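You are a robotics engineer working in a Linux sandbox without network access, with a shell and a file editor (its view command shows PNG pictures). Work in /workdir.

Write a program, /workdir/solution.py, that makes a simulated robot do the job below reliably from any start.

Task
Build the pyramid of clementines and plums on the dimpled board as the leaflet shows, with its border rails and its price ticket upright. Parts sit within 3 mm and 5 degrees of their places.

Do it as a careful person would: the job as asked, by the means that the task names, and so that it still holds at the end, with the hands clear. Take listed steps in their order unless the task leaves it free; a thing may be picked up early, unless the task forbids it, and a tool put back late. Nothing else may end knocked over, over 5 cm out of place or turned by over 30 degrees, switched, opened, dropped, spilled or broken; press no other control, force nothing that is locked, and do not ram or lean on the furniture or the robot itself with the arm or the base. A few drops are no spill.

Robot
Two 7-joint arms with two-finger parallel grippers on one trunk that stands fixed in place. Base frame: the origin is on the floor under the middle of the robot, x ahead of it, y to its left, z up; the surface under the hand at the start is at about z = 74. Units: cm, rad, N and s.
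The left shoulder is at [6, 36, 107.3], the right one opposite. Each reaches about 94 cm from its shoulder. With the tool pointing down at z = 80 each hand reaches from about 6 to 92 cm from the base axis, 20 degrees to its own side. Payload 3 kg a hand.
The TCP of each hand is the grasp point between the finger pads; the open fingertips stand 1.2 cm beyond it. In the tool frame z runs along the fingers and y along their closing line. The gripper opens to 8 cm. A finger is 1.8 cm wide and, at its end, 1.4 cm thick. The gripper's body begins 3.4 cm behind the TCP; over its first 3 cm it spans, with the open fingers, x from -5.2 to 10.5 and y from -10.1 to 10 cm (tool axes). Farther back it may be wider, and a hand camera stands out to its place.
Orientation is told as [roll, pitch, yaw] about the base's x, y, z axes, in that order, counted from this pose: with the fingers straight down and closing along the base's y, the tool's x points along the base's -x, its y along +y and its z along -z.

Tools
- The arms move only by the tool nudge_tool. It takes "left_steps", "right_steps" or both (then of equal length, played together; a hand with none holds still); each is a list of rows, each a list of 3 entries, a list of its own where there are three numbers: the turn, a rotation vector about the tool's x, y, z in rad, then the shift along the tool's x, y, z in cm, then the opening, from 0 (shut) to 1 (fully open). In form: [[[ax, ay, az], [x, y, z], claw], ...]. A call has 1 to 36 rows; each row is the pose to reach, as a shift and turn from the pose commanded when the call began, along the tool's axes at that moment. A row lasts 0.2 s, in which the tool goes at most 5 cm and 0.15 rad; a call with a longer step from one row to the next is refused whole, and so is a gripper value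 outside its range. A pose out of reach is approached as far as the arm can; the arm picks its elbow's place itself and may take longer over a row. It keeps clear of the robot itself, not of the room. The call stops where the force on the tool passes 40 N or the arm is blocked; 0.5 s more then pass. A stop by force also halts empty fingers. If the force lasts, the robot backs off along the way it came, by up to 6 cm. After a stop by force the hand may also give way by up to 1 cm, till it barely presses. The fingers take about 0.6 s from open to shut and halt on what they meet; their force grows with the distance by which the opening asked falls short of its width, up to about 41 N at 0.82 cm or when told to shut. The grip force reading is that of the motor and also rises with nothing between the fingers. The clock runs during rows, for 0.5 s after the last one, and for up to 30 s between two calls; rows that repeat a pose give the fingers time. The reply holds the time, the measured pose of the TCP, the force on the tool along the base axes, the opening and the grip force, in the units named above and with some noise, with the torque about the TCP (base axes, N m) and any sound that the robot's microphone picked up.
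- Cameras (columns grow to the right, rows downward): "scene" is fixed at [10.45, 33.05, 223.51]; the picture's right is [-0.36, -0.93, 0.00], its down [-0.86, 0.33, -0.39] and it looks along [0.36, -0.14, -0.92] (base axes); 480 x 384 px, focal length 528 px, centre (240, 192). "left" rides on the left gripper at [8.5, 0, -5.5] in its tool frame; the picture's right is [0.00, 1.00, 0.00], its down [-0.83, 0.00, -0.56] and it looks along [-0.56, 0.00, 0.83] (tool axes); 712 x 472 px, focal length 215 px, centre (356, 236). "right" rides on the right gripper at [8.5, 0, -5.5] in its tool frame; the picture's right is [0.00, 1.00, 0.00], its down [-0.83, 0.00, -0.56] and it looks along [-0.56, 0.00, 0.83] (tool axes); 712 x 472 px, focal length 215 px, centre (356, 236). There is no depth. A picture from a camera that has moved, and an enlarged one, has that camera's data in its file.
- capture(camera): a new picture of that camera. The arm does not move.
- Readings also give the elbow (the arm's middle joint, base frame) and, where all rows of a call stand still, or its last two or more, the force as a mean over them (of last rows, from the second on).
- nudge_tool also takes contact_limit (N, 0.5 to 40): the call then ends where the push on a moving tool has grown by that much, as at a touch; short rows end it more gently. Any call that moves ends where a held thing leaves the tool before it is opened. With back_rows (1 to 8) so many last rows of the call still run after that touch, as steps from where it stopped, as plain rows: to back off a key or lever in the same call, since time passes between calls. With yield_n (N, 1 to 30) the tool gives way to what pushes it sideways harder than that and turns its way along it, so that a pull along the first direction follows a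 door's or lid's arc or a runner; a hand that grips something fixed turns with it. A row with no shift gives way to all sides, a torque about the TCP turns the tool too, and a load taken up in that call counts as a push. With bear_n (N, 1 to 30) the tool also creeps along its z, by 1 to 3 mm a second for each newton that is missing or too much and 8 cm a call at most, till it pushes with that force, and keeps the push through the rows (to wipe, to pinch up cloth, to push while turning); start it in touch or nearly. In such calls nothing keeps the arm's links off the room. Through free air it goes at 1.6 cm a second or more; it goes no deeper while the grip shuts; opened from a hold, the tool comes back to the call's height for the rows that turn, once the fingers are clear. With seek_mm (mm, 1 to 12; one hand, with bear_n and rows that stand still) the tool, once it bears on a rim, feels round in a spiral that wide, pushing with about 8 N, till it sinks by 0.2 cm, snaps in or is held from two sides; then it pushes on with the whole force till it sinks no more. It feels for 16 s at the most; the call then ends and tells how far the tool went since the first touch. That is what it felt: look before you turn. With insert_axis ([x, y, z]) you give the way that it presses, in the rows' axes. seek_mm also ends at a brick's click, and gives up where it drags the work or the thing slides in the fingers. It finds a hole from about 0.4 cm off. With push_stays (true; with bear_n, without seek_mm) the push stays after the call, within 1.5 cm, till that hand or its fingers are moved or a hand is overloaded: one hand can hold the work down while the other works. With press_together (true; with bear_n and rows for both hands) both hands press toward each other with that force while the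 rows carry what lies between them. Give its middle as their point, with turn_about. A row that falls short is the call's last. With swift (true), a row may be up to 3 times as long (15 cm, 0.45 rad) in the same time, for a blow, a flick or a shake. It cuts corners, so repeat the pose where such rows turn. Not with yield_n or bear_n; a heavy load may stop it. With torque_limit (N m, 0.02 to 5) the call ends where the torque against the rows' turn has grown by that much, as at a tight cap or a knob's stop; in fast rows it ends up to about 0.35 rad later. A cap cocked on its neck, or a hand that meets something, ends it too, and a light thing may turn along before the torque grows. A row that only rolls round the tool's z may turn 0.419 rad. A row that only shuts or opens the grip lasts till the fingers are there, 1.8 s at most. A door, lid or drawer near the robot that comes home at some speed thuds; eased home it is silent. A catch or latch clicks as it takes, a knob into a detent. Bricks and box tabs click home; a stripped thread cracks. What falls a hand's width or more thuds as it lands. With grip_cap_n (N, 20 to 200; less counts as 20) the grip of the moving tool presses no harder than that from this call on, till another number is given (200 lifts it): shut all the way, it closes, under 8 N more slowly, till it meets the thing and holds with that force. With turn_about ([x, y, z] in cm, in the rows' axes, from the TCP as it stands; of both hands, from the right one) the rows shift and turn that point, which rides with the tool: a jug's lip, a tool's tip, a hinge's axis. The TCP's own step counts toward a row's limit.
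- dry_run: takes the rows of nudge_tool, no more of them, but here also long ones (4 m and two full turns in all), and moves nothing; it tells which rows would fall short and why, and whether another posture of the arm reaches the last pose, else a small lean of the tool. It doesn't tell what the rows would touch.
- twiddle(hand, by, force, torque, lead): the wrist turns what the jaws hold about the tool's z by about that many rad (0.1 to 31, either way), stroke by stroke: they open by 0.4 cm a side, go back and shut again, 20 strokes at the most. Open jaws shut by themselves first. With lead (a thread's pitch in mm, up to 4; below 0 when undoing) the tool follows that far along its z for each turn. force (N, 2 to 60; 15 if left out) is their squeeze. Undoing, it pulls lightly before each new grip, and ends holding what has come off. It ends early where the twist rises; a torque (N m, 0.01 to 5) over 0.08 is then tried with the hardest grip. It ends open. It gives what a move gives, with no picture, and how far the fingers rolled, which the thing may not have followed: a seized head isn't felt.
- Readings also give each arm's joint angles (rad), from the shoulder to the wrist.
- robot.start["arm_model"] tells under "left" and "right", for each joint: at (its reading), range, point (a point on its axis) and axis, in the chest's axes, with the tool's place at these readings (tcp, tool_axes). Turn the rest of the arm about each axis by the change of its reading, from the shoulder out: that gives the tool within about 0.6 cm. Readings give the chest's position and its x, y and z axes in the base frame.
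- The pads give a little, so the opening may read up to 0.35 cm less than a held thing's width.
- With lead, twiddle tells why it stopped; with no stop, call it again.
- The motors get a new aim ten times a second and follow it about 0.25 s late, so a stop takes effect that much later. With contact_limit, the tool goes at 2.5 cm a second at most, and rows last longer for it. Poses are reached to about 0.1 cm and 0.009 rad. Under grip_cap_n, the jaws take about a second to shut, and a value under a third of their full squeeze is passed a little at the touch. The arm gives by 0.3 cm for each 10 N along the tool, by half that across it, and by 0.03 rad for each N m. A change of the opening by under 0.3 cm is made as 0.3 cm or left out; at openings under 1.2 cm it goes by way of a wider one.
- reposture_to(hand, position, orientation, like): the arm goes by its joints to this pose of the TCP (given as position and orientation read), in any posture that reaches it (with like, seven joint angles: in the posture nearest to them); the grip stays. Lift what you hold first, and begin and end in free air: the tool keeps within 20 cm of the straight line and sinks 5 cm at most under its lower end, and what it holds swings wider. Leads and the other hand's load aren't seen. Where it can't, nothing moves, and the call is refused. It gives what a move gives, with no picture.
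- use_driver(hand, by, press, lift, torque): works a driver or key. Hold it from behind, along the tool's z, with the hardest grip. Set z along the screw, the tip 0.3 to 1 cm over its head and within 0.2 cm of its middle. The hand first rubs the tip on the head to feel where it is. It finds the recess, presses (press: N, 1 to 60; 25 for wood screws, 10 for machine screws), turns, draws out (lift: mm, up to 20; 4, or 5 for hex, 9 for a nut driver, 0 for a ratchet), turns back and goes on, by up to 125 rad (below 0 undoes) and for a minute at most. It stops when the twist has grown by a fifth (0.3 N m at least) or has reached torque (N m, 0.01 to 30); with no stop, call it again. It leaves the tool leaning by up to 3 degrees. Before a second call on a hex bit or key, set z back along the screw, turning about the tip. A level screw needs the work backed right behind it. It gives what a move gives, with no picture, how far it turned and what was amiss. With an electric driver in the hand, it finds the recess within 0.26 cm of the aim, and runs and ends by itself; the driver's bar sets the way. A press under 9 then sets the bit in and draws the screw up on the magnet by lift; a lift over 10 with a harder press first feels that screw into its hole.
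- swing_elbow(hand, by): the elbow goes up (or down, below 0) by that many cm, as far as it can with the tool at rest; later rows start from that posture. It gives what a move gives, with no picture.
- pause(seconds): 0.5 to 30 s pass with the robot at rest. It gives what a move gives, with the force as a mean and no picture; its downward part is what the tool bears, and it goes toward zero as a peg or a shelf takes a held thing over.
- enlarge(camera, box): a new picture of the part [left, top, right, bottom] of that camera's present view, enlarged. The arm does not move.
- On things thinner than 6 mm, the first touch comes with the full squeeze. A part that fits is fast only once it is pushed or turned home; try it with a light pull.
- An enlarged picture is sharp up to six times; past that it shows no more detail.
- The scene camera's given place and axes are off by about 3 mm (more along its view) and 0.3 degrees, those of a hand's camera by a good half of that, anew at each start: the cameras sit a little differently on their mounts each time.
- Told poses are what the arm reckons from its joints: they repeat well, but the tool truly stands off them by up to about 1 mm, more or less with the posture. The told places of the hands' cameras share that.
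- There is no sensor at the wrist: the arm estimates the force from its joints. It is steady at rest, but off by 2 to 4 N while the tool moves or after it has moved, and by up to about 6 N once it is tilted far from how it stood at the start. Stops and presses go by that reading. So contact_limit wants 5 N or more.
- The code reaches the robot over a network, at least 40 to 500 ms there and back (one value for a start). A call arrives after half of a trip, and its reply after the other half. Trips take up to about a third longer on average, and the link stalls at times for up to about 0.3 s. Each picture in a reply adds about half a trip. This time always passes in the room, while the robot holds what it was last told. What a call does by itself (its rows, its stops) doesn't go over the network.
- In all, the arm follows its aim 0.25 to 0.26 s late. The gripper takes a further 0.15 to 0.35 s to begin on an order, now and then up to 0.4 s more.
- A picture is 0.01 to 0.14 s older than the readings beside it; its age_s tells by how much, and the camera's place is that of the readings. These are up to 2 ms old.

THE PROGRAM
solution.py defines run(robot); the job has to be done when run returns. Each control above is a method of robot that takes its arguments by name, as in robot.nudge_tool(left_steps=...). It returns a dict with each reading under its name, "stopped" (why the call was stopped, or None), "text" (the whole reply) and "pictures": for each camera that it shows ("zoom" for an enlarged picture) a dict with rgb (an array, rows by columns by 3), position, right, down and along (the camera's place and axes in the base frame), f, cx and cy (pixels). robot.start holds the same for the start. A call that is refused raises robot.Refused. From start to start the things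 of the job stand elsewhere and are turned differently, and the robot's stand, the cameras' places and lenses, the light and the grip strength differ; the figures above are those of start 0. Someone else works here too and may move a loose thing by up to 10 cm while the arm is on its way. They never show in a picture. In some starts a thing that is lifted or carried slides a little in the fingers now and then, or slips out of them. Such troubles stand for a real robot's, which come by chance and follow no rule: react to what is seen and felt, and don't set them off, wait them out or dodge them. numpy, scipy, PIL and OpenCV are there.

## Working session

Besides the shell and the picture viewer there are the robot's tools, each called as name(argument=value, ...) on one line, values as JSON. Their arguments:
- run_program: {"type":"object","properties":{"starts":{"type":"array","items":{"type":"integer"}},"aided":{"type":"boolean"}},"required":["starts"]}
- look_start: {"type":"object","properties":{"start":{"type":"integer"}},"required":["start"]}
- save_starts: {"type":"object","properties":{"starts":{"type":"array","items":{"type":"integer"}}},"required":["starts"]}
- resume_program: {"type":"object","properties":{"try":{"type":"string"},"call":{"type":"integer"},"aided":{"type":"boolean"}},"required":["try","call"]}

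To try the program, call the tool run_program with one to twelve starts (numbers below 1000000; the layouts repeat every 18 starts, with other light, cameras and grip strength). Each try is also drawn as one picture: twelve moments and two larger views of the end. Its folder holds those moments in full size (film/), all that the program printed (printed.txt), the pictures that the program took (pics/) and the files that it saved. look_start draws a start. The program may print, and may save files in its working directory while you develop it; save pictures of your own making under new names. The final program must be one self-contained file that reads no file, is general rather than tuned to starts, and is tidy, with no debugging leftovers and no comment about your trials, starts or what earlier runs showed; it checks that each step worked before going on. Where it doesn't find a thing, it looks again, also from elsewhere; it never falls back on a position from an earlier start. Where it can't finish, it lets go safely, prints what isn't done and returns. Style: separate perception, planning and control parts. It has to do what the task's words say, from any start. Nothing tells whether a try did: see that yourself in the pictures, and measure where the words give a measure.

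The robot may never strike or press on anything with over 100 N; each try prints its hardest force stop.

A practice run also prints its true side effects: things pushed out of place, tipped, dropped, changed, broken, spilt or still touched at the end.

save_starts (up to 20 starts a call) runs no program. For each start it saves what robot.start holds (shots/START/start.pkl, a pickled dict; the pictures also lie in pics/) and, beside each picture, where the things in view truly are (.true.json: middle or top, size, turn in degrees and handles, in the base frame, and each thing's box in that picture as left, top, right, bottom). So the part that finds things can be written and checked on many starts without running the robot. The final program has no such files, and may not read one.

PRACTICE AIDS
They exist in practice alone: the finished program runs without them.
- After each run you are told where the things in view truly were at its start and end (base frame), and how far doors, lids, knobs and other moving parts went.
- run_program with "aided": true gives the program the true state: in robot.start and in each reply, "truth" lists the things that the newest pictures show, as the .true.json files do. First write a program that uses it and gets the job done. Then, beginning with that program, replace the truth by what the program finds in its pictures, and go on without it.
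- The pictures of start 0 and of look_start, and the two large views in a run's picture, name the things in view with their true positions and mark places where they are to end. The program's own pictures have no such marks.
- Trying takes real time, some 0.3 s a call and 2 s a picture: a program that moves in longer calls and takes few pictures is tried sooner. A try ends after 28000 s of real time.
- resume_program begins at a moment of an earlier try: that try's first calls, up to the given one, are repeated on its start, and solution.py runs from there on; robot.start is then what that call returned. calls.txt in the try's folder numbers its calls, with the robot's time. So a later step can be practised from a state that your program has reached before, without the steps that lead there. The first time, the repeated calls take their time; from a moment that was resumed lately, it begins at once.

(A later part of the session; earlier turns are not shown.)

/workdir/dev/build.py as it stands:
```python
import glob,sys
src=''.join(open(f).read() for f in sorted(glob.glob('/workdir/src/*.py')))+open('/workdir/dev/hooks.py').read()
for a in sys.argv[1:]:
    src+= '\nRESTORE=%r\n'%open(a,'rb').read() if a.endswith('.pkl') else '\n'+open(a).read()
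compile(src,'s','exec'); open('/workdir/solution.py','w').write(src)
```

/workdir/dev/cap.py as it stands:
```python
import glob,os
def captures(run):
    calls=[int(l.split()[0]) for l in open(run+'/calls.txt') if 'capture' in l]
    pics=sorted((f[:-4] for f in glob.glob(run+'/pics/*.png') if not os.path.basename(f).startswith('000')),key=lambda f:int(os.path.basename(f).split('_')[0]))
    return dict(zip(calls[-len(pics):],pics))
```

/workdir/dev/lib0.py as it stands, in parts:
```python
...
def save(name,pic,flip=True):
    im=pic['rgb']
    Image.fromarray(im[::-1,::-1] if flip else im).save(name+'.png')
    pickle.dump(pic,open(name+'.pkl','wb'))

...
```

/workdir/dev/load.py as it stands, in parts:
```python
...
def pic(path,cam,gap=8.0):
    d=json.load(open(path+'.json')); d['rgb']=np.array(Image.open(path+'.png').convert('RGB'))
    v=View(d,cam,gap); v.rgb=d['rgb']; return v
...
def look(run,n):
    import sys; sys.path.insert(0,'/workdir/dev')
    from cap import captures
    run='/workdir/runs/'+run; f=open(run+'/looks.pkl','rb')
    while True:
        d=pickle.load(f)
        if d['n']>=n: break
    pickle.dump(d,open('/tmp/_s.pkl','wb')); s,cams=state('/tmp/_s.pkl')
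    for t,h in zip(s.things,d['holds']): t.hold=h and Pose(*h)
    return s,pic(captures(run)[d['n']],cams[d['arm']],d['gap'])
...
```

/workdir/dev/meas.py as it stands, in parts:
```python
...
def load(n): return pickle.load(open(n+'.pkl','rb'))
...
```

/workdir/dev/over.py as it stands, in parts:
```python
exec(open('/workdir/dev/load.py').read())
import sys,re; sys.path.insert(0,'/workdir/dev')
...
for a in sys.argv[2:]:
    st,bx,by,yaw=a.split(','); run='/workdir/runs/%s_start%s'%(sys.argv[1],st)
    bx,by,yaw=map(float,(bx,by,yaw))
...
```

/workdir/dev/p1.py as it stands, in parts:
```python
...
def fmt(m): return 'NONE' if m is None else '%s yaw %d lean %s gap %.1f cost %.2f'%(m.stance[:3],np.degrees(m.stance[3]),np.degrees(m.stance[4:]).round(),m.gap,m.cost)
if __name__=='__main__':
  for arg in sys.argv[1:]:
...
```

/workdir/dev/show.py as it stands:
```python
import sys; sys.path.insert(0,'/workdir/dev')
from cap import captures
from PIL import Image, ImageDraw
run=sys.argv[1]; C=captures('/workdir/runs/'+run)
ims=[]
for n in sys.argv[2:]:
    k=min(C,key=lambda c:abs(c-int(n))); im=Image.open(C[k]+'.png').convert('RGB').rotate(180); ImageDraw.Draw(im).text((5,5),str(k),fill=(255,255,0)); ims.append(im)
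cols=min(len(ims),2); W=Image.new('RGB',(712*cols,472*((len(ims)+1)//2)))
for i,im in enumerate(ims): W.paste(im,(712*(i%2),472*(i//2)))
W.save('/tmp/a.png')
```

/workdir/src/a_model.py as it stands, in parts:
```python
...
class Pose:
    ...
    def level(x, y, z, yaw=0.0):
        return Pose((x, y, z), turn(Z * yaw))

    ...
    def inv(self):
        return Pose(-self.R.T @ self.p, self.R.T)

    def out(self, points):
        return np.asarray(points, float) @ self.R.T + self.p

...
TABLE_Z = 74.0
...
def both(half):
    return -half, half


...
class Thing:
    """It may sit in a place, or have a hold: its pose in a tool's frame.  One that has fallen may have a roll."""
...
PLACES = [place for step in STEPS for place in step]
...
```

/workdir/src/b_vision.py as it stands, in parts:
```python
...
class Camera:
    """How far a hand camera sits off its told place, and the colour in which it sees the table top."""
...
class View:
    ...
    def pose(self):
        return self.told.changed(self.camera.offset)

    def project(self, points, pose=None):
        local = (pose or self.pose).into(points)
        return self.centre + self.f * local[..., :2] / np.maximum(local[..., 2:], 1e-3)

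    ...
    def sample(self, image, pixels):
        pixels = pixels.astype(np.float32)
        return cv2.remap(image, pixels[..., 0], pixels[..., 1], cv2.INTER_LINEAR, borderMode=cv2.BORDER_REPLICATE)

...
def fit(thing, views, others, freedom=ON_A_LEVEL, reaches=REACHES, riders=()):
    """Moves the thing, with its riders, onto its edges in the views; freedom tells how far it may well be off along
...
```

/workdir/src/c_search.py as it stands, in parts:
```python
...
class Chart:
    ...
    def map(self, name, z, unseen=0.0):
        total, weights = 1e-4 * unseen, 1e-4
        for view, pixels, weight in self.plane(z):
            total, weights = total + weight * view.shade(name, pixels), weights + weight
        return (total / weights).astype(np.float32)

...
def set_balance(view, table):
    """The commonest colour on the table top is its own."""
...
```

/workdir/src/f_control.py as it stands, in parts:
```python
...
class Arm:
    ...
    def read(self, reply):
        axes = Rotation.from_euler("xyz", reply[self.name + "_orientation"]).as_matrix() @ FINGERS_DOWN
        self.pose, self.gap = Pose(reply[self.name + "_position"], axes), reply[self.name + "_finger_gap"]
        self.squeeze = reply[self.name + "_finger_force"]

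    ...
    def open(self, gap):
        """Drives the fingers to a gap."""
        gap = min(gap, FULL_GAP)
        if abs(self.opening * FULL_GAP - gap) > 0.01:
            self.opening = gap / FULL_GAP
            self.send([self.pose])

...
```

View /tmp/a.png

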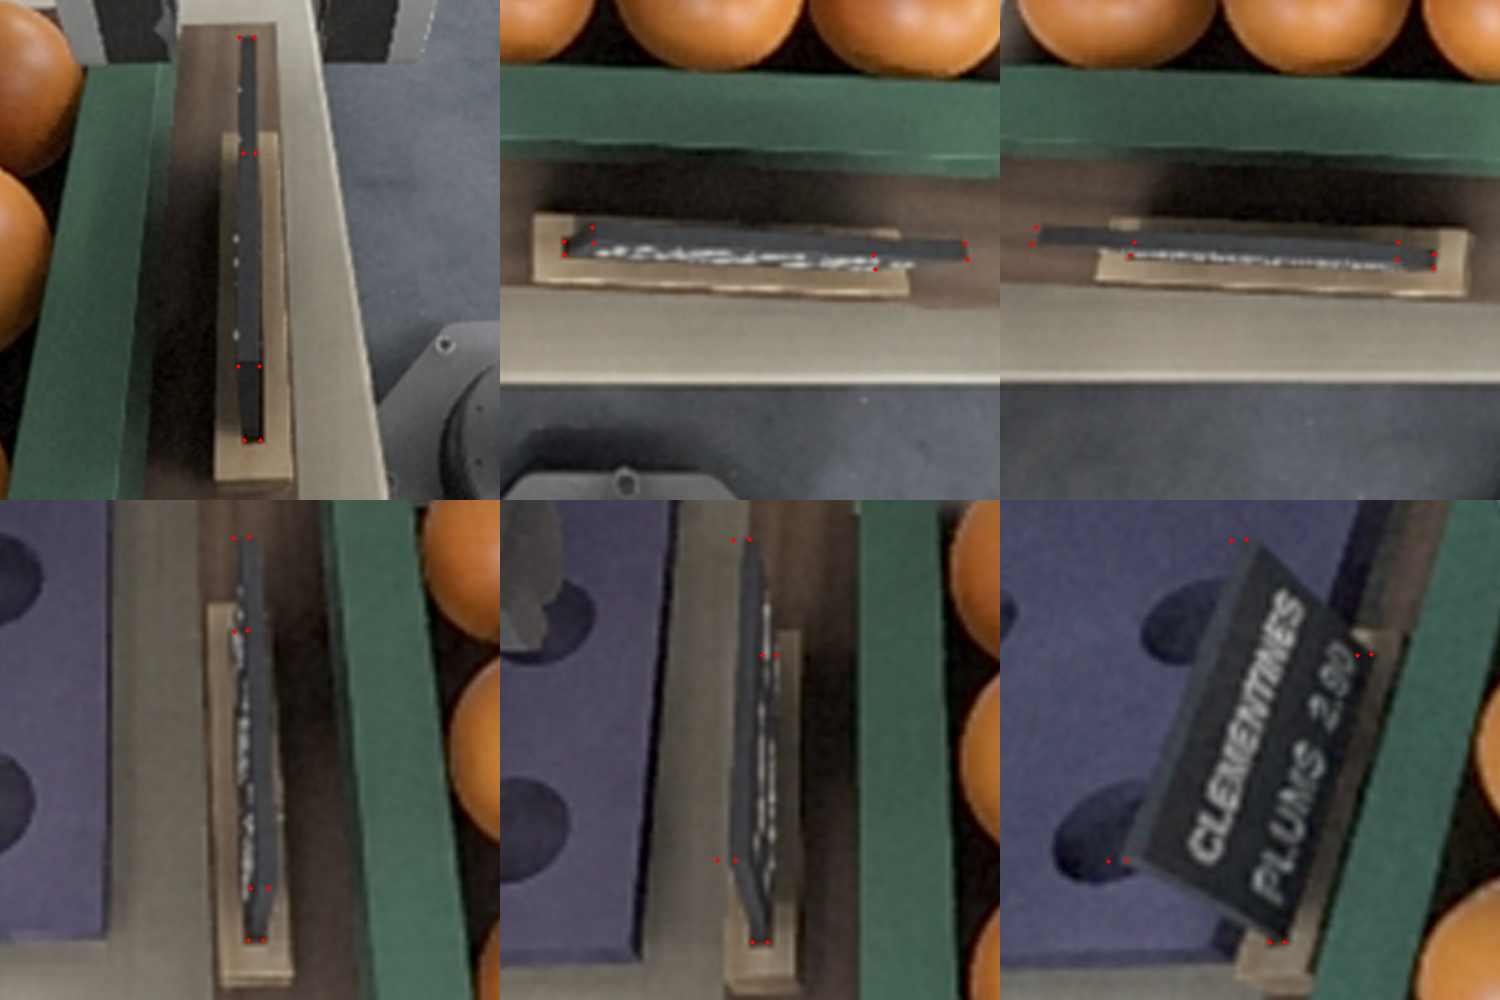

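```bash
cd /workdir && tail -32 runs/040_start305/calls.txt | awk '{printf "%s:%s ",$1,substr($4,1,3)}'; echo; cat > dev/lean.py <<'EOF'
exec(open('/workdir/dev/load.py').read())
import sys,re; sys.path.insert(0,'/workdir/dev')
from cap import captures
def note(*a): pass
def views_of(run,bx,by,yaw,k=3):
    C=captures(run); ns=sorted(C)[-k:]
    B=Pose.level(bx,by,TABLE_Z,np.radians(yaw))@Pose((0,1.3,0)); views=[]
    for n in ns:
        cam=Camera(); v=pic(C[n],cam,8.0 if n in ns[-2:] else 2.2)
        board=Thing('board',B); parts=[Thing(p.kind,B@p.pose) for p in PLACES]
        set_balance(v,Thing('table',Pose((bx+8,by,TABLE_Z))))
        fit(board,[v],parts+[board],(0.5,0.5,0.3,0.01,0.01,0.03),riders=[p for p in parts if p.kind!='ticket'])
        v.told=B@board.pose.inv()@v.told; views.append(v)
    return B,views
if __name__=='__main__':
    rows=[]
    for a in sys.argv[2:]:
        st,bx,by,yaw=a.split(','); B,views=views_of('/workdir/runs/%s_start%s'%(sys.argv[1],st),*map(float,(bx,by,yaw)))
        T=B@PLACES[-1].pose; row=[]
        for v in views:
            # the plane of the ticket's top, rectified: 100 px per cm across, 25 along
            xs,ys=np.meshgrid(np.linspace(-5,5,250),np.linspace(-0.9,0.9,180))
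            P=T.out(np.stack([xs,ys,0*xs+5],-1)); im=(255*(v.sample(v.rgb.astype(np.float32),v.project(P))/255.)**0.55).astype(np.uint8)
            for y in both(0.17): im[int(round(89.5+y*100)),::6]=(255,0,0)
            for y in both(0.17+5*np.tan(np.radians(5))): im[int(round(89.5+y*100)),::6]=(0,255,255)
            for x in both(4): im[::6,int(round(124.5+x*25))]=(255,0,0)
            im[-2:]=255; im[:,-2:]=255; row.append(im)
        cv2.putText(row[0],st,(4,16),0,0.5,(255,255,0),1); rows.append(np.hstack(row))
    if len(rows)%2: rows.append(0*rows[0])
    Image.fromarray(np.hstack([np.vstack(rows[0::2]),np.vstack(rows[1::2])])).save('/tmp/a.png')
EOF
python3 dev/lean.py 040 300,50,10.6,-92 301,50.3,12.1,-86 302,48.2,8.6,88 303,45.1,9.3,93 304,55.3,1,-90 305,39.1,0.8,-178 306,60.1,8.2,-92 307,59.1,16.7,1 308,50,8.1,-92 309,60.2,5.3,87 310,60.2,8.2,-97 311,65.3,-8.1,-92
```

```text
342:nud 343:cap 344:nud 345:nud 346:nud 347:nud 348:nud 349:nud 350:cap 351:nud 352:cap 353:nud 354:nud 355:cap 356:nud 357:nud 358:nud 359:nud 360:nud 361:nud 362:cap 363:nud 364:nud 365:nud 366:cap 367:nud 368:cap 369:nud 370:nud 371:nud 372:cap 373:nud 
```

View /tmp/a.png

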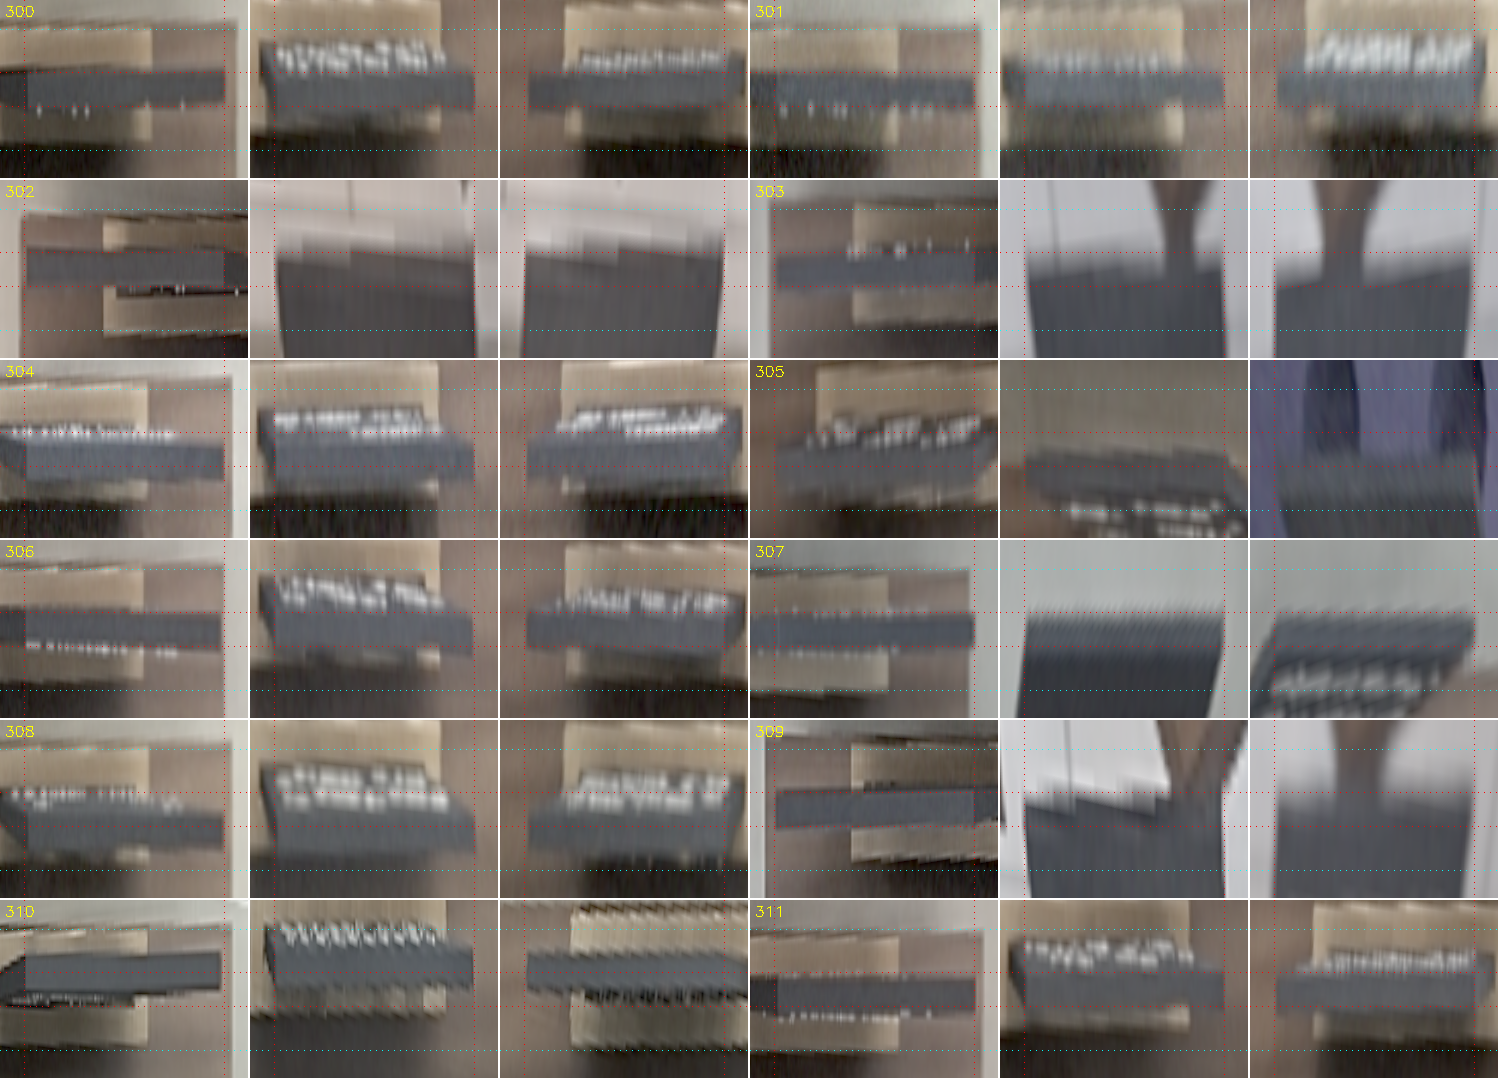

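run_program(starts=[312,313,314,315,316,317,318,319,320,321,322,323], aided=false)

```text
start 312: the program ran to its end; ended at 747 s after 365 calls; force stops 0; side effects: none; picture: runs/041_start312/film.png
truly, at the start (base frame, cm): dimpled display board middle [52.1, 9.5, 76.7], turned -75.0 degrees; green border rail middle [42.9, -20.6, 75.4], turned -87.0 degrees; green border rail middle [47.0, -18.0, 75.4], turned -90.0 degrees; white border rail middle [51.8, -19.8, 75.4], turned -91.0 degrees; white border rail middle [56.4, -21.8, 75.4], turned -86.0 degrees; clementine middle [56.0, 62.1, 76.4], turned 50.0 degrees; clementine middle [39.0, 36.5, 76.4], turned 111.0 degrees; clementine middle [47.0, 37.6, 77.1], turned 95.0 degrees; clementine middle [47.0, 30.8, 77.1], turned 13.0 degrees; clementine middle [53.8, 51.2, 77.1], turned -71.0 degrees; clementine middle [38.8, 44.6, 76.4], turned 39.0 degrees; clementine middle [53.7, 37.6, 77.1], turned 57.0 degrees; clementine middle [53.8, 30.8, 77.1], turned -74.0 degrees; clementine middle [76.2, 49.8, 76.4], turned -172.0 degrees; clementine middle [76.2, 38.6, 76.4], turned -165.0 degrees; plum middle [65.3, -9.9, 77.1], turned 145.0 degrees
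truly, at the end (base frame, cm): dimpled display board middle [51.2, 9.4, 76.7], turned -75.0 degrees; green border rail middle [61.5, 12.1, 77.6], turned -75.0 degrees; green border rail middle [43.3, 7.4, 77.6], turned -75.0 degrees; white border rail middle [54.8, 0.6, 77.6], turned -165.0 degrees; white border rail middle [50.0, 18.8, 77.6], turned -165.0 degrees; clementine middle [59.3, 5.7, 78.3], turned 68.0 degrees; clementine middle [45.6, 13.7, 78.3], turned 116.0 degrees; clementine middle [57.8, 11.2, 78.3], turned 154.0 degrees; clementine middle [47.0, 8.3, 78.3], turned -4.0 degrees; clementine middle [52.4, 9.8, 78.3], turned -69.0 degrees; clementine middle [48.3, 2.9, 78.3], turned 41.0 degrees; clementine middle [53.8, 4.3, 78.3], turned 42.0 degrees; clementine middle [51.0, 15.1, 78.3], turned 179.0 degrees; clementine middle [56.5, 16.5, 78.3], turned 175.0 degrees; clementine middle [52.4, 9.7, 84.3], turned -175.0 degrees; plum middle [49.0, 11.7, 81.3], turned 161.0 degrees
The pyramid is built.

start 313: the program ran to its end; ended at 893 s after 383 calls; force stops 0; side effects: none; picture: runs/041_start313/film.png
truly, at the start (base frame, cm): dimpled display board middle [47.0, -2.5, 76.7], turned -95.0 degrees; green border rail middle [36.4, -30.3, 75.4], turned -91.0 degrees; green border rail middle [41.8, -28.9, 75.4], turned -82.0 degrees; white border rail middle [47.7, -31.1, 75.4], turned -87.0 degrees; white border rail middle [53.1, -29.2, 75.4], turned -84.0 degrees; clementine middle [34.1, 19.1, 76.4], turned 123.0 degrees; clementine middle [42.0, 34.4, 77.1], turned -160.0 degrees; clementine middle [32.3, 36.7, 76.4], turned 117.0 degrees; clementine middle [42.0, 20.8, 77.1], turned 13.0 degrees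; clementine middle [74.0, 30.8, 76.4], turned -20.0 degrees; clementine middle [53.6, 51.0, 76.4], turned -107.0 degrees; clementine middle [34.5, 44.7, 76.4], turned 48.0 degrees; clementine middle [48.8, 20.8, 77.1], turned -74.0 degrees; clementine middle [41.8, 50.2, 76.4], turned -157.0 degrees; clementine middle [73.1, 43.7, 76.4], turned 46.0 degrees; plum middle [60.3, -19.9, 77.1], turned 145.0 degrees
truly, at the end (base frame, cm): dimpled display board middle [45.0, -2.6, 76.7], turned -95.0 degrees; green border rail middle [55.6, -3.4, 77.6], turned 85.0 degrees; green border rail middle [36.9, -2.0, 77.6], turned -95.0 degrees; white border rail middle [47.0, 6.7, 77.6], turned -5.0 degrees; white border rail middle [45.5, -12.0, 77.6], turned -4.0 degrees; clementine middle [40.6, -2.3, 78.3], turned 118.0 degrees; clementine middle [51.9, -3.2, 78.3], turned -104.0 degrees; clementine middle [40.2, -7.9, 78.3], turned 21.0 degrees; clementine middle [46.6, 2.9, 78.3], turned 7.0 degrees; clementine middle [46.2, -2.6, 84.3], turned -47.0 degrees; clementine middle [52.4, 2.4, 78.3], turned -119.0 degrees; clementine middle [41.2, 3.4, 78.3], turned 84.0 degrees; clementine middle [45.8, -8.3, 78.3], turned -154.0 degrees; clementine middle [46.3, -2.7, 78.3], turned -164.0 degrees; clementine middle [51.3, -8.8, 78.3], turned 87.0 degrees; plum middle [43.2, -5.3, 81.3], turned 141.0 degrees
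The pyramid is built.

start 314: the program ran to its end; ended at 703 s after 348 calls; force stops 0; side effects: none; picture: runs/041_start314/film.png
truly, at the start (base frame, cm): dimpled display board middle [56.6, -5.2, 76.7], turned 93.0 degrees; green border rail middle [46.0, -42.9, 75.4], turned -77.0 degrees; green border rail middle [52.6, -33.8, 75.4], turned -87.0 degrees; white border rail middle [57.5, -32.0, 75.4], turned -89.0 degrees; white border rail middle [62.4, -33.0, 75.4], turned -90.0 degrees; clementine middle [44.0, 37.8, 76.4], turned -180.0 degrees; clementine middle [52.4, 29.0, 77.1], turned -159.0 degrees; clementine middle [52.6, 22.2, 77.1], turned 96.0 degrees; clementine middle [41.8, 10.6, 76.4], turned 2.0 degrees; clementine middle [51.9, 46.7, 76.4], turned 58.0 degrees; clementine middle [65.7, 47.3, 76.4], turned 99.0 degrees; clementine middle [42.9, 20.7, 76.4], turned 141.0 degrees; clementine middle [59.4, 15.5, 77.1], turned -73.0 degrees; clementine middle [83.0, 32.4, 76.4], turned 6.0 degrees; clementine middle [65.9, 29.3, 77.1], turned -89.0 degrees; plum middle [68.5, -23.9, 77.1], turned 146.0 degrees
truly, at the end (base frame, cm): dimpled display board middle [55.6, -5.2, 76.7], turned 93.0 degrees; green border rail middle [63.6, -4.7, 77.6], turned -87.0 degrees; green border rail middle [44.9, -5.6, 77.6], turned -87.0 degrees; white border rail middle [53.8, 4.1, 77.6], turned -177.0 degrees; white border rail middle [54.7, -14.5, 77.6], turned -177.0 degrees; clementine middle [54.3, -5.2, 78.3], turned -176.0 degrees; clementine middle [48.4, 0.2, 78.3], turned -99.0 degrees; clementine middle [54.5, -10.9, 78.3], turned 101.0 degrees; clementine middle [48.6, -5.5, 78.3], turned 4.0 degrees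; clementine middle [60.1, -10.6, 78.3], turned 60.0 degrees; clementine middle [54.1, -5.2, 84.2], turned 55.0 degrees; clementine middle [59.9, -5.0, 78.3], turned -158.0 degrees; clementine middle [54.0, 0.3, 78.3], turned -129.0 degrees; clementine middle [59.6, 0.7, 78.3], turned -28.0 degrees; clementine middle [48.8, -11.1, 78.3], turned -178.0 degrees; plum middle [51.2, -2.5, 81.4], turned 147.0 degrees
The pyramid is built.

start 315: the program ran to its end; ended at 768 s after 394 calls; force stops 0; side effects: none; picture: runs/041_start315/film.png
truly, at the start (base frame, cm): dimpled display board middle [53.6, 8.1, 76.7], turned -94.0 degrees; green border rail middle [41.2, -20.3, 75.4], turned -80.0 degrees; green border rail middle [47.9, -19.8, 75.4], turned -90.0 degrees; white border rail middle [52.9, -16.9, 75.4], turned -93.0 degrees; white border rail middle [57.4, -18.0, 75.4], turned -90.0 degrees; clementine middle [47.4, 49.1, 77.1], turned -157.0 degrees; clementine middle [78.9, 52.9, 76.4], turned 58.0 degrees; clementine middle [48.2, 35.5, 77.1], turned 98.0 degrees; clementine middle [48.5, 28.7, 77.1], turned 16.0 degrees; clementine middle [54.1, 49.5, 77.1], turned -67.0 degrees; clementine middle [60.7, 62.6, 76.4], turned 112.0 degrees; clementine middle [54.9, 35.9, 77.1], turned 60.0 degrees; clementine middle [39.0, 25.9, 76.4], turned 10.0 degrees; clementine middle [43.2, 59.5, 76.4], turned -75.0 degrees; clementine middle [39.2, 43.4, 76.4], turned 35.0 degrees; plum middle [65.3, -9.8, 77.1], turned 145.0 degrees
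truly, at the end (base frame, cm): dimpled display board middle [50.1, 8.2, 76.7], turned -94.0 degrees; green border rail middle [42.0, 8.6, 77.6], turned -94.0 degrees; green border rail middle [60.7, 7.5, 77.6], turned -94.0 degrees; white border rail middle [50.9, -1.2, 77.6], turned -4.0 degrees; white border rail middle [52.0, 17.5, 77.6], turned -4.0 degrees; clementine middle [46.1, 14.2, 78.3], turned -74.0 degrees; clementine middle [56.6, 2.1, 78.3], turned 98.0 degrees; clementine middle [51.8, 13.7, 78.3], turned 65.0 degrees; clementine middle [51.1, 2.5, 78.3], turned -20.0 degrees; clementine middle [51.4, 8.2, 78.3], turned -72.0 degrees; clementine middle [51.3, 8.2, 84.2], turned 45.0 degrees; clementine middle [57.0, 7.7, 78.3], turned 114.0 degrees; clementine middle [45.7, 8.4, 78.3], turned 9.0 degrees; clementine middle [57.4, 13.4, 78.3], turned -77.0 degrees; clementine middle [45.4, 2.8, 78.3], turned 4.0 degrees; plum middle [48.4, 5.5, 81.2], turned 141.0 degrees
The pyramid is built.

start 316: the program ran to its end; ended at 731 s after 346 calls; force stops 0; side effects: none; picture: runs/041_start316/film.png
truly, at the start (base frame, cm): dimpled display board middle [53.1, 8.0, 76.7], turned -90.0 degrees; green border rail middle [42.4, -16.9, 75.4], turned -90.0 degrees; green border rail middle [47.0, -23.9, 75.4], turned -87.0 degrees; white border rail middle [52.0, -23.3, 75.4], turned -90.0 degrees; white border rail middle [57.3, -22.6, 75.4], turned -85.0 degrees; clementine middle [46.5, 59.4, 76.4], turned 161.0 degrees; clementine middle [77.5, 42.2, 76.4], turned -142.0 degrees; clementine middle [47.0, 32.6, 77.1], turned 95.0 degrees; clementine middle [47.0, 25.8, 77.1], turned 13.0 degrees; clementine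 middle [53.8, 46.2, 77.1], turned -71.0 degrees; clementine middle [39.3, 49.1, 76.4], turned 21.0 degrees; clementine middle [38.0, 32.4, 76.4], turned 57.0 degrees; clementine middle [53.8, 25.8, 77.1], turned -74.0 degrees; clementine middle [70.2, 54.3, 76.4], turned 19.0 degrees; clementine middle [60.6, 39.4, 77.1], turned -90.0 degrees; plum middle [65.3, -14.9, 77.1], turned 145.0 degrees
truly, at the end (base frame, cm): dimpled display board middle [50.0, 8.0, 76.7], turned -89.0 degrees; green border rail middle [60.7, 8.2, 77.6], turned -89.0 degrees; green border rail middle [41.9, 8.0, 77.6], turned -90.0 degrees; white border rail middle [51.3, -1.4, 77.6], turned -179.0 degrees; white border rail middle [51.2, 17.4, 77.6], turned 1.0 degrees; clementine middle [51.3, 8.0, 84.4], turned 100.0 degrees; clementine middle [56.9, 13.7, 78.3], turned 149.0 degrees; clementine middle [51.3, 2.3, 78.3], turned 96.0 degrees; clementine middle [45.7, 8.0, 78.3], turned -17.0 degrees; clementine middle [45.7, 2.4, 78.3], turned -69.0 degrees; clementine middle [51.2, 8.0, 78.3], turned 21.0 degrees; clementine middle [56.9, 8.2, 78.3], turned 100.0 degrees; clementine middle [51.3, 13.7, 78.3], turned -165.0 degrees; clementine middle [56.9, 2.5, 78.3], turned 26.0 degrees; clementine middle [45.7, 13.6, 78.3], turned -34.0 degrees; plum middle [48.5, 10.9, 81.3], turned 145.0 degrees
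The pyramid is built.

start 317: the program ran to its end; ended at 837 s after 384 calls; force stops 0; side effects: none; picture: runs/041_start317/film.png
truly, at the start (base frame, cm): dimpled display board middle [54.4, 2.1, 76.7], turned -93.0 degrees; green border rail middle [39.9, -25.3, 75.4], turned 91.0 degrees; green border rail middle [46.1, -24.5, 75.4], turned -103.0 degrees; white border rail middle [53.3, -27.7, 75.4], turned -87.0 degrees; white border rail middle [57.4, -28.0, 75.4], turned -90.0 degrees; clementine middle [37.4, 20.3, 76.4], turned 36.0 degrees; clementine middle [68.1, 53.0, 76.4], turned -173.0 degrees; clementine middle [38.9, 34.4, 76.4], turned -118.0 degrees; clementine middle [39.2, 42.3, 76.4], turned -88.0 degrees; clementine middle [54.9, 40.2, 77.1], turned -69.0 degrees; clementine middle [55.6, 52.8, 76.4], turned 179.0 degrees; clementine middle [55.1, 26.6, 77.1], turned 58.0 degrees; clementine middle [55.3, 19.8, 77.1], turned -72.0 degrees; clementine middle [77.0, 31.0, 76.4], turned -168.0 degrees; clementine middle [61.8, 33.6, 77.1], turned -88.0 degrees; plum middle [65.0, -22.6, 77.1], turned 142.0 degrees
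truly, at the end (base frame, cm): dimpled display board middle [50.2, 2.2, 76.7], turned -93.0 degrees; green border rail middle [60.9, 1.7, 77.6], turned 87.0 degrees; green border rail middle [42.1, 2.6, 77.6], turned -93.0 degrees; white border rail middle [52.0, 11.5, 77.6], turned -3.0 degrees; white border rail middle [51.1, -7.3, 77.6], turned -3.0 degrees; clementine middle [51.2, -3.5, 78.3], turned -24.0 degrees; clementine middle [51.4, 2.1, 84.3], turned 125.0 degrees; clementine middle [45.6, -3.2, 78.3], turned -120.0 degrees; clementine middle [56.8, -3.7, 78.3], turned -87.0 degrees; clementine middle [46.1, 8.1, 78.3], turned -75.0 degrees; clementine middle [57.4, 7.4, 78.3], turned 176.0 degrees; clementine middle [51.8, 7.7, 78.3], turned 55.0 degrees; clementine middle [45.9, 2.4, 78.3], turned -46.0 degrees; clementine middle [51.5, 2.1, 78.3], turned -148.0 degrees; clementine middle [57.1, 1.8, 78.3], turned -30.0 degrees; plum middle [48.5, -0.6, 81.3], turned 137.0 degrees
The pyramid is built.

start 318: the program ran to its end; ended at 743 s after 377 calls; force stops 0; side effects: none; picture: runs/041_start318/film.png
truly, at the start (base frame, cm): dimpled display board middle [51.6, 10.5, 76.7], turned -92.0 degrees; green border rail middle [39.0, -14.9, 75.4], turned -100.0 degrees; green border rail middle [47.0, -16.2, 75.4], turned -91.0 degrees; white border rail middle [52.0, -17.0, 75.4], turned -86.0 degrees; white border rail middle [57.8, -37.9, 75.4], turned -96.0 degrees; clementine middle [62.1, 63.2, 76.4], turned -109.0 degrees; clementine middle [43.1, 57.1, 76.4], turned -80.0 degrees; clementine middle [77.1, 46.8, 76.4], turned -151.0 degrees; clementine middle [40.7, 32.6, 76.4], turned -83.0 degrees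; clementine middle [51.6, 61.7, 76.4], turned -68.0 degrees; clementine middle [39.4, 42.2, 76.4], turned 101.0 degrees; clementine middle [54.3, 36.9, 77.1], turned 56.0 degrees; clementine middle [54.3, 30.1, 77.1], turned -74.0 degrees; clementine middle [77.5, 57.1, 76.4], turned -159.0 degrees; clementine middle [61.1, 43.7, 77.1], turned -90.0 degrees; plum middle [58.7, -12.2, 76.4], turned 11.0 degrees
truly, at the end (base frame, cm): dimpled display board middle [50.0, 10.6, 76.7], turned -92.0 degrees; green border rail middle [60.7, 10.3, 77.6], turned -92.0 degrees; green border rail middle [41.9, 10.9, 77.6], turned -92.0 degrees; white border rail middle [51.0, 1.1, 77.6], turned -2.0 degrees; white border rail middle [51.6, 19.9, 77.6], turned 178.0 degrees; clementine middle [51.3, 10.6, 84.2], turned -172.0 degrees; clementine middle [45.8, 16.4, 78.3], turned -78.0 degrees; clementine middle [51.3, 10.5, 78.3], turned 177.0 degrees; clementine middle [51.1, 4.9, 78.3], turned -144.0 degrees; clementine middle [57.0, 16.0, 78.3], turned -73.0 degrees; clementine middle [45.5, 5.1, 78.3], turned 69.0 degrees; clementine middle [51.5, 16.2, 78.3], turned 54.0 degrees; clementine middle [45.7, 10.7, 78.3], turned -45.0 degrees; clementine middle [56.7, 4.7, 78.3], turned -108.0 degrees; clementine middle [56.9, 10.3, 78.3], turned -31.0 degrees; plum middle [48.4, 7.8, 81.4], turned 13.0 degrees
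The pyramid is built.

start 319: the program ran to its end; ended at 707 s after 356 calls; force stops 0; side effects: none; picture: runs/041_start319/film.png
truly, at the start (base frame, cm): dimpled display board middle [50.3, 12.2, 76.7], turned -86.0 degrees; green border rail middle [40.6, -15.6, 75.4], turned -87.0 degrees; green border rail middle [46.0, -18.3, 75.4], turned -85.0 degrees; white border rail middle [52.6, -20.4, 75.4], turned -89.0 degrees; white border rail middle [57.4, -18.0, 75.4], turned -90.0 degrees; clementine middle [47.0, 51.3, 77.1], turned -161.0 degrees; clementine middle [37.6, 49.3, 76.4], turned 9.0 degrees; clementine middle [53.7, 63.2, 76.4], turned 28.0 degrees; clementine middle [78.4, 38.7, 76.4], turned 58.0 degrees; clementine middle [42.0, 61.4, 76.4], turned 16.0 degrees; clementine middle [39.3, 39.8, 76.4], turned 23.0 degrees; clementine middle [77.5, 47.8, 76.4], turned -138.0 degrees; clementine middle [53.8, 30.8, 77.1], turned -74.0 degrees; clementine middle [60.5, 51.2, 77.1], turned -73.0 degrees; clementine middle [38.5, 28.5, 76.4], turned -84.0 degrees; plum middle [73.1, -35.2, 76.4], turned 13.0 degrees
truly, at the end (base frame, cm): dimpled display board middle [50.3, 12.2, 76.7], turned -86.0 degrees; green border rail middle [42.3, 11.6, 77.6], turned -86.0 degrees; green border rail middle [61.0, 12.9, 77.6], turned -86.0 degrees; white border rail middle [50.9, 21.6, 77.6], turned -176.0 degrees; white border rail middle [52.3, 3.0, 77.6], turned -176.0 degrees; clementine middle [46.4, 6.2, 78.3], turned 115.0 degrees; clementine middle [45.5, 17.4, 78.3], turned 80.0 degrees; clementine middle [56.7, 18.3, 78.3], turned 17.0 degrees; clementine middle [51.6, 12.2, 84.4], turned 46.0 degrees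; clementine middle [57.5, 7.1, 78.3], turned 16.0 degrees; clementine middle [51.9, 6.7, 78.3], turned 28.0 degrees; clementine middle [51.6, 12.2, 78.3], turned 178.0 degrees; clementine middle [51.2, 17.9, 78.3], turned -144.0 degrees; clementine middle [57.2, 12.7, 78.3], turned -9.0 degrees; clementine middle [46.0, 11.9, 78.3], turned -78.0 degrees; plum middle [54.6, 9.7, 81.3], turned -27.0 degrees
The pyramid is built.

start 320: the program ran to its end; ended at 787 s after 374 calls; force stops 0; side effects: none; picture: runs/041_start320/film.png
truly, at the start (base frame, cm): dimpled display board middle [48.2, 8.6, 76.7], turned 88.0 degrees; green border rail middle [42.5, -15.4, 75.4], turned -86.0 degrees; green border rail middle [47.7, -18.5, 75.4], turned -92.0 degrees; white border rail middle [52.2, -18.0, 75.4], turned -90.0 degrees; white border rail middle [58.3, -20.0, 75.4], turned -93.0 degrees; clementine middle [40.8, 60.7, 76.4], turned -155.0 degrees; clementine middle [47.0, 44.4, 77.1], turned -160.0 degrees; clementine middle [47.0, 37.6, 77.1], turned 95.0 degrees; clementine middle [41.4, 27.7, 76.4], turned 62.0 degrees; clementine middle [78.6, 40.6, 76.4], turned 169.0 degrees; clementine middle [53.7, 44.4, 77.1], turned 49.0 degrees; clementine middle [78.4, 56.6, 76.4], turned 77.0 degrees; clementine middle [52.3, 22.2, 76.4], turned -3.0 degrees; clementine middle [54.4, 62.6, 76.4], turned -20.0 degrees; clementine middle [60.6, 44.4, 77.1], turned -90.0 degrees; plum middle [46.8, -37.3, 76.4], turned -53.0 degrees
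truly, at the end (base frame, cm): dimpled display board middle [48.2, 8.6, 76.7], turned 88.0 degrees; green border rail middle [37.5, 8.9, 77.6], turned -92.0 degrees; green border rail middle [56.3, 8.4, 77.6], turned -92.0 degrees; white border rail middle [46.5, -0.7, 77.6], turned -2.0 degrees; white border rail middle [47.1, 18.1, 77.6], turned 178.0 degrees; clementine middle [46.9, 8.7, 78.3], turned -159.0 degrees; clementine middle [41.1, 3.2, 78.3], turned 168.0 degrees; clementine middle [47.0, 14.2, 78.3], turned 93.0 degrees; clementine middle [46.7, 3.1, 78.4], turned 0.0 degrees; clementine middle [46.9, 8.7, 84.3], turned 148.0 degrees; clementine middle [52.4, 8.5, 78.3], turned 75.0 degrees; clementine middle [52.7, 14.2, 78.3], turned 30.0 degrees; clementine middle [41.2, 8.9, 78.3], turned 72.0 degrees; clementine middle [52.3, 2.9, 78.3], turned -22.0 degrees; clementine middle [41.5, 14.5, 78.3], turned -86.0 degrees; plum middle [44.0, 11.6, 81.4], turned 39.0 degrees
The pyramid is built.

start 321: the program ran to its end; ended at 785 s after 384 calls; force stops 0; side effects: py plum9 broken; picture: runs/041_start321/film.png
truly, at the start (base frame, cm): dimpled display board middle [47.4, 9.4, 76.7], turned 93.0 degrees; green border rail middle [34.9, -16.1, 75.4], turned 70.0 degrees; green border rail middle [42.0, -18.0, 75.4], turned -90.0 degrees; white border rail middle [46.8, -22.2, 75.4], turned -95.0 degrees; white border rail middle [52.4, -18.0, 75.4], turned -90.0 degrees; clementine middle [41.9, 64.5, 76.4], turned 130.0 degrees; clementine middle [33.6, 41.3, 76.4], turned -102.0 degrees; clementine middle [43.6, 35.6, 77.1], turned 95.0 degrees; clementine middle [43.5, 28.7, 77.1], turned 12.0 degrees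; clementine middle [60.4, 58.1, 76.4], turned -119.0 degrees; clementine middle [50.3, 42.4, 77.1], turned 48.0 degrees; clementine middle [31.1, 52.9, 76.4], turned -168.0 degrees; clementine middle [73.0, 48.8, 76.4], turned 132.0 degrees; clementine middle [72.1, 37.7, 76.4], turned 67.0 degrees; clementine middle [57.2, 42.4, 77.1], turned -90.0 degrees; plum middle [59.8, -9.6, 77.1], turned 142.0 degrees
truly, at the end (base frame, cm): dimpled display board middle [45.1, 9.3, 76.7], turned 93.0 degrees; green border rail middle [34.4, 8.8, 77.6], turned 93.0 degrees; green border rail middle [53.1, 9.8, 77.6], turned -87.0 degrees; white border rail middle [44.3, -0.1, 77.6], turned -177.0 degrees; white border rail middle [43.3, 18.6, 77.6], turned -177.0 degrees; clementine middle [49.7, 4.0, 78.3], turned 105.0 degrees; clementine middle [44.1, 3.6, 78.4], turned -63.0 degrees; clementine middle [43.5, 14.8, 78.3], turned 39.0 degrees; clementine middle [38.2, 9.0, 78.3], turned 48.0 degrees; clementine middle [49.1, 15.2, 78.3], turned -120.0 degrees; clementine middle [49.3, 9.5, 78.3], turned 20.0 degrees; clementine middle [38.5, 3.3, 78.3], turned 112.0 degrees; clementine middle [43.8, 9.3, 78.3], turned 106.0 degrees; clementine middle [43.7, 9.2, 84.3], turned 48.0 degrees; clementine middle [38.0, 14.5, 78.3], turned -59.0 degrees; plum middle [41.0, 6.1, 81.2], turned -134.0 degrees
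The pyramid is built.

start 322: the program ran to its end; ended at 914 s after 380 calls; force stops 0; side effects: none; picture: runs/041_start322/film.png
truly, at the start (base frame, cm): dimpled display board middle [59.5, 1.0, 76.7], turned -90.0 degrees; green border rail middle [57.2, -28.9, 75.4], turned -98.0 degrees; green border rail middle [51.9, -32.6, 75.4], turned -89.0 degrees; white border rail middle [43.5, -3.0, 75.4], turned -92.0 degrees; white border rail middle [62.6, -28.6, 75.4], turned -91.0 degrees; clementine middle [56.4, 52.4, 76.4], turned 8.0 degrees; clementine middle [46.3, 35.3, 76.4], turned 24.0 degrees; clementine middle [52.0, 27.6, 77.1], turned 95.0 degrees; clementine middle [52.0, 20.8, 77.1], turned 13.0 degrees; clementine middle [58.7, 41.2, 77.1], turned -71.0 degrees; clementine middle [42.6, 17.8, 76.4], turned -40.0 degrees; clementine middle [82.3, 37.9, 76.4], turned -8.0 degrees; clementine middle [82.5, 30.8, 76.4], turned -94.0 degrees; clementine middle [46.6, 50.2, 76.4], turned -21.0 degrees; clementine middle [70.3, 53.3, 76.4], turned 0.0 degrees; plum middle [74.9, -47.6, 76.4], turned 87.0 degrees
truly, at the end (base frame, cm): dimpled display board middle [55.3, 1.0, 76.7], turned -90.0 degrees; green border rail middle [47.2, 1.0, 77.6], turned -90.0 degrees; green border rail middle [66.1, 1.1, 77.6], turned 90.0 degrees; white border rail middle [56.6, 10.4, 77.6], turned -180.0 degrees; white border rail middle [56.7, -8.4, 77.6], turned -180.0 degrees; clementine middle [56.7, 1.0, 78.3], turned 9.0 degrees; clementine middle [62.2, 1.0, 78.3], turned 85.0 degrees; clementine middle [56.7, -4.7, 78.3], turned 97.0 degrees; clementine middle [56.6, 6.6, 78.3], turned -106.0 degrees; clementine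 middle [51.0, 6.6, 78.3], turned -12.0 degrees; clementine middle [51.0, 1.0, 78.3], turned -39.0 degrees; clementine middle [56.7, 1.0, 84.3], turned -7.0 degrees; clementine middle [62.3, -4.7, 78.4], turned -76.0 degrees; clementine middle [51.0, -4.6, 78.3], turned -20.0 degrees; clementine middle [62.3, 6.6, 78.3], turned -12.0 degrees; plum middle [59.5, 3.9, 81.3], turned -4.0 degrees
The pyramid is built.

start 323: the program ran to its end; ended at 802 s after 368 calls; force stops 0; side effects: none; picture: runs/041_start323/film.png
truly, at the start (base frame, cm): dimpled display board middle [39.1, 0.8, 76.7], turned -178.0 degrees; green border rail middle [29.5, -30.9, 75.4], turned -88.0 degrees; green border rail middle [36.5, -28.5, 75.4], turned -88.0 degrees; white border rail middle [41.8, -34.6, 75.4], turned 94.0 degrees; white border rail middle [47.9, -32.4, 75.4], turned -91.0 degrees; clementine middle [38.0, 39.7, 77.1], turned -159.0 degrees; clementine middle [38.3, 32.9, 77.1], turned -158.0 degrees; clementine middle [33.8, 53.6, 76.4], turned 19.0 degrees; clementine middle [27.6, 24.1, 76.4], turned 57.0 degrees; clementine middle [44.8, 39.9, 77.1], turned -69.0 degrees; clementine middle [47.8, 47.5, 76.4], turned 0.0 degrees; clementine middle [28.5, 35.0, 76.4], turned -118.0 degrees; clementine middle [66.5, 28.7, 76.4], turned 92.0 degrees; clementine middle [66.3, 44.2, 76.4], turned -115.0 degrees; clementine middle [51.9, 33.4, 77.1], turned -88.0 degrees; plum middle [55.1, -20.9, 77.1], turned 143.0 degrees
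truly, at the end (base frame, cm): dimpled display board middle [39.1, 0.8, 76.7], turned -178.0 degrees; green border rail middle [38.8, 8.9, 77.6], turned -178.0 degrees; green border rail middle [39.6, -9.9, 77.6], turned -178.0 degrees; white border rail middle [29.9, -0.9, 77.6], turned 92.0 degrees; white border rail middle [48.6, -0.1, 77.6], turned -88.0 degrees; clementine middle [33.9, -6.4, 78.3], turned 118.0 degrees; clementine middle [39.0, 5.0, 78.3], turned 174.0 degrees; clementine middle [45.0, -5.9, 78.3], turned 26.0 degrees; clementine middle [33.5, -0.8, 78.3], turned 81.0 degrees; clementine middle [44.8, -0.3, 78.3], turned -38.0 degrees; clementine middle [39.2, -0.5, 78.3], turned 33.0 degrees; clementine middle [33.3, 4.8, 78.3], turned 122.0 degrees; clementine middle [39.2, -0.4, 84.3], turned 71.0 degrees; clementine middle [44.6, 5.4, 78.4], turned -146.0 degrees; clementine middle [39.4, -6.0, 78.3], turned -84.0 degrees; plum middle [36.2, 2.2, 81.3], turned 146.0 degrees
The pyramid is built.
```

```bash
cd /workdir && cp solution.py bak/final_041.py && for s in 312 313 314 315 316 317 318 319 320 321 322 323; do echo $s $(grep pause runs/041_start$s/calls.txt | awk '{printf "%s@%s ",$1,$2}'); done; sed -n 250,345p runs/041_start321/calls.txt | awk '{printf "%s:%s@%s ",$1,substr($4,1,3),$2}'; echo; grep -h "gripped" runs/034_*/log.txt runs/028_*/log.txt | awk '$4>4 {printf "%.1f %d\n",$4,$5}' | sort | uniq -c | tr '\n' ';'; ls dev
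```

```text
312 350@724.1
313
314
315
316 336@710.6 337@713.3
317 98@230.0
318
319
320 72@157.7
321 262@530.1 263@531.7 293@580.8
322
323 42@115.8
250:nud@501.8 251:nud@505.2 252:nud@506.4 253:nud@507.8 254:cap@508.0 255:nud@514.2 256:nud@520.4 257:nud@521.6 258:nud@522.6 259:cap@522.8 260:nud@526.5 261:nud@528.0 262:pau@530.1 263:pau@531.7 264:nud@533.1 265:nud@534.5 266:nud@536.7 267:cap@536.8 268:nud@538.0 269:cap@538.1 270:nud@540.7 271:cap@540.8 272:nud@544.0 273:nud@545.4 274:cap@545.5 275:nud@549.2 276:nud@551.2 277:nud@552.9 278:nud@557.6 279:cap@557.7 280:nud@559.0 281:nud@562.2 282:nud@563.4 283:nud@564.9 284:cap@565.0 285:nud@566.2 286:nud@570.5 287:nud@571.7 288:cap@571.9 289:nud@573.1 290:nud@576.7 291:nud@577.9 292:nud@578.5 293:pau@580.8 294:nud@582.2 295:nud@587.9 296:cap@588.0 297:nud@589.3 298:nud@592.5 299:nud@594.3 300:nud@595.7 301:cap@595.8 302:nud@615.3 303:nud@616.4 304:nud@617.5 305:cap@617.5 306:nud@618.7 307:nud@622.3 308:nud@624.4 309:nud@625.8 310:nud@632.1 311:nud@633.2 312:cap@633.3 313:nud@634.5 314:nud@637.9 315:nud@638.9 316:nud@640.3 317:cap@640.4 318:nud@641.7 319:nud@645.5 320:nud@649.1 321:nud@650.2 322:nud@651.2 323:cap@651.3 324:nud@655.0 325:nud@656.9 326:nud@658.3 327:nud@664.5 328:cap@664.6 329:nud@665.8 330:nud@669.2 331:nud@670.5 332:nud@671.9 333:cap@672.0 334:nud@676.8 335:nud@680.6 336:nud@686.1 337:nud@687.5 338:nud@688.7 339:nud@692.8 340:cap@692.9 341:nud@693.9 342:nud@696.9 343:nud@698.8 344:nud@702.0 345:nud@706.0 
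      1 4.5 13;      1 4.5 14;      2 4.5 6;     16 4.6 10;     13 4.6 11;     23 4.6 12;     23 4.6 13;     22 4.6 14;      6 4.6 15;      8 4.6 16;      4 4.6 17;      3 4.6 18;      2 4.6 20;      9 4.6 8;     10 4.6 9;     25 4.7 10;     11 4.7 11;      9 4.7 12;     38 4.7 13;     23 4.7 14;     25 4.7 15;     13 4.7 16;     10 4.7 17;      5 4.7 18;      1 4.7 19;      1 4.7 7;      1 4.7 8;      2 4.7 9;      1 4.8 15;ba.py
ba2.py
build.py
cap.py
digest.sh
ends.py
final.py
h1.py
hooks.py
l1.py
l2.py
last.sh
lean.py
lib0.py
load.py
m1.py
m2.py
m3.py
m4.py
m5.py
meas.py
measure.py
mkdrop.py
montage.py
over.py
p1.py
p2.py
p3.py
p4.py
show.py
stop4.py
sub.py
t1.py
t10.py
t11.py
t12.py
t2.py
t3.py
t5.py
t6.py
t7.py
t8.py
t9.py
t_board.py
t_board2.py
t_set.py
t_shots.py
t_tab.py
t_ticket.py
t_ticket2.py
tile.py
v1.py
v2.py
v3.py
x1.py
x2.py
x3.py
x4.py
```

```bash
cd /workdir && python3 dev/show.py 041_start321 259 267 269 274 && python3 dev/build.py
```

```text
(no output)
```

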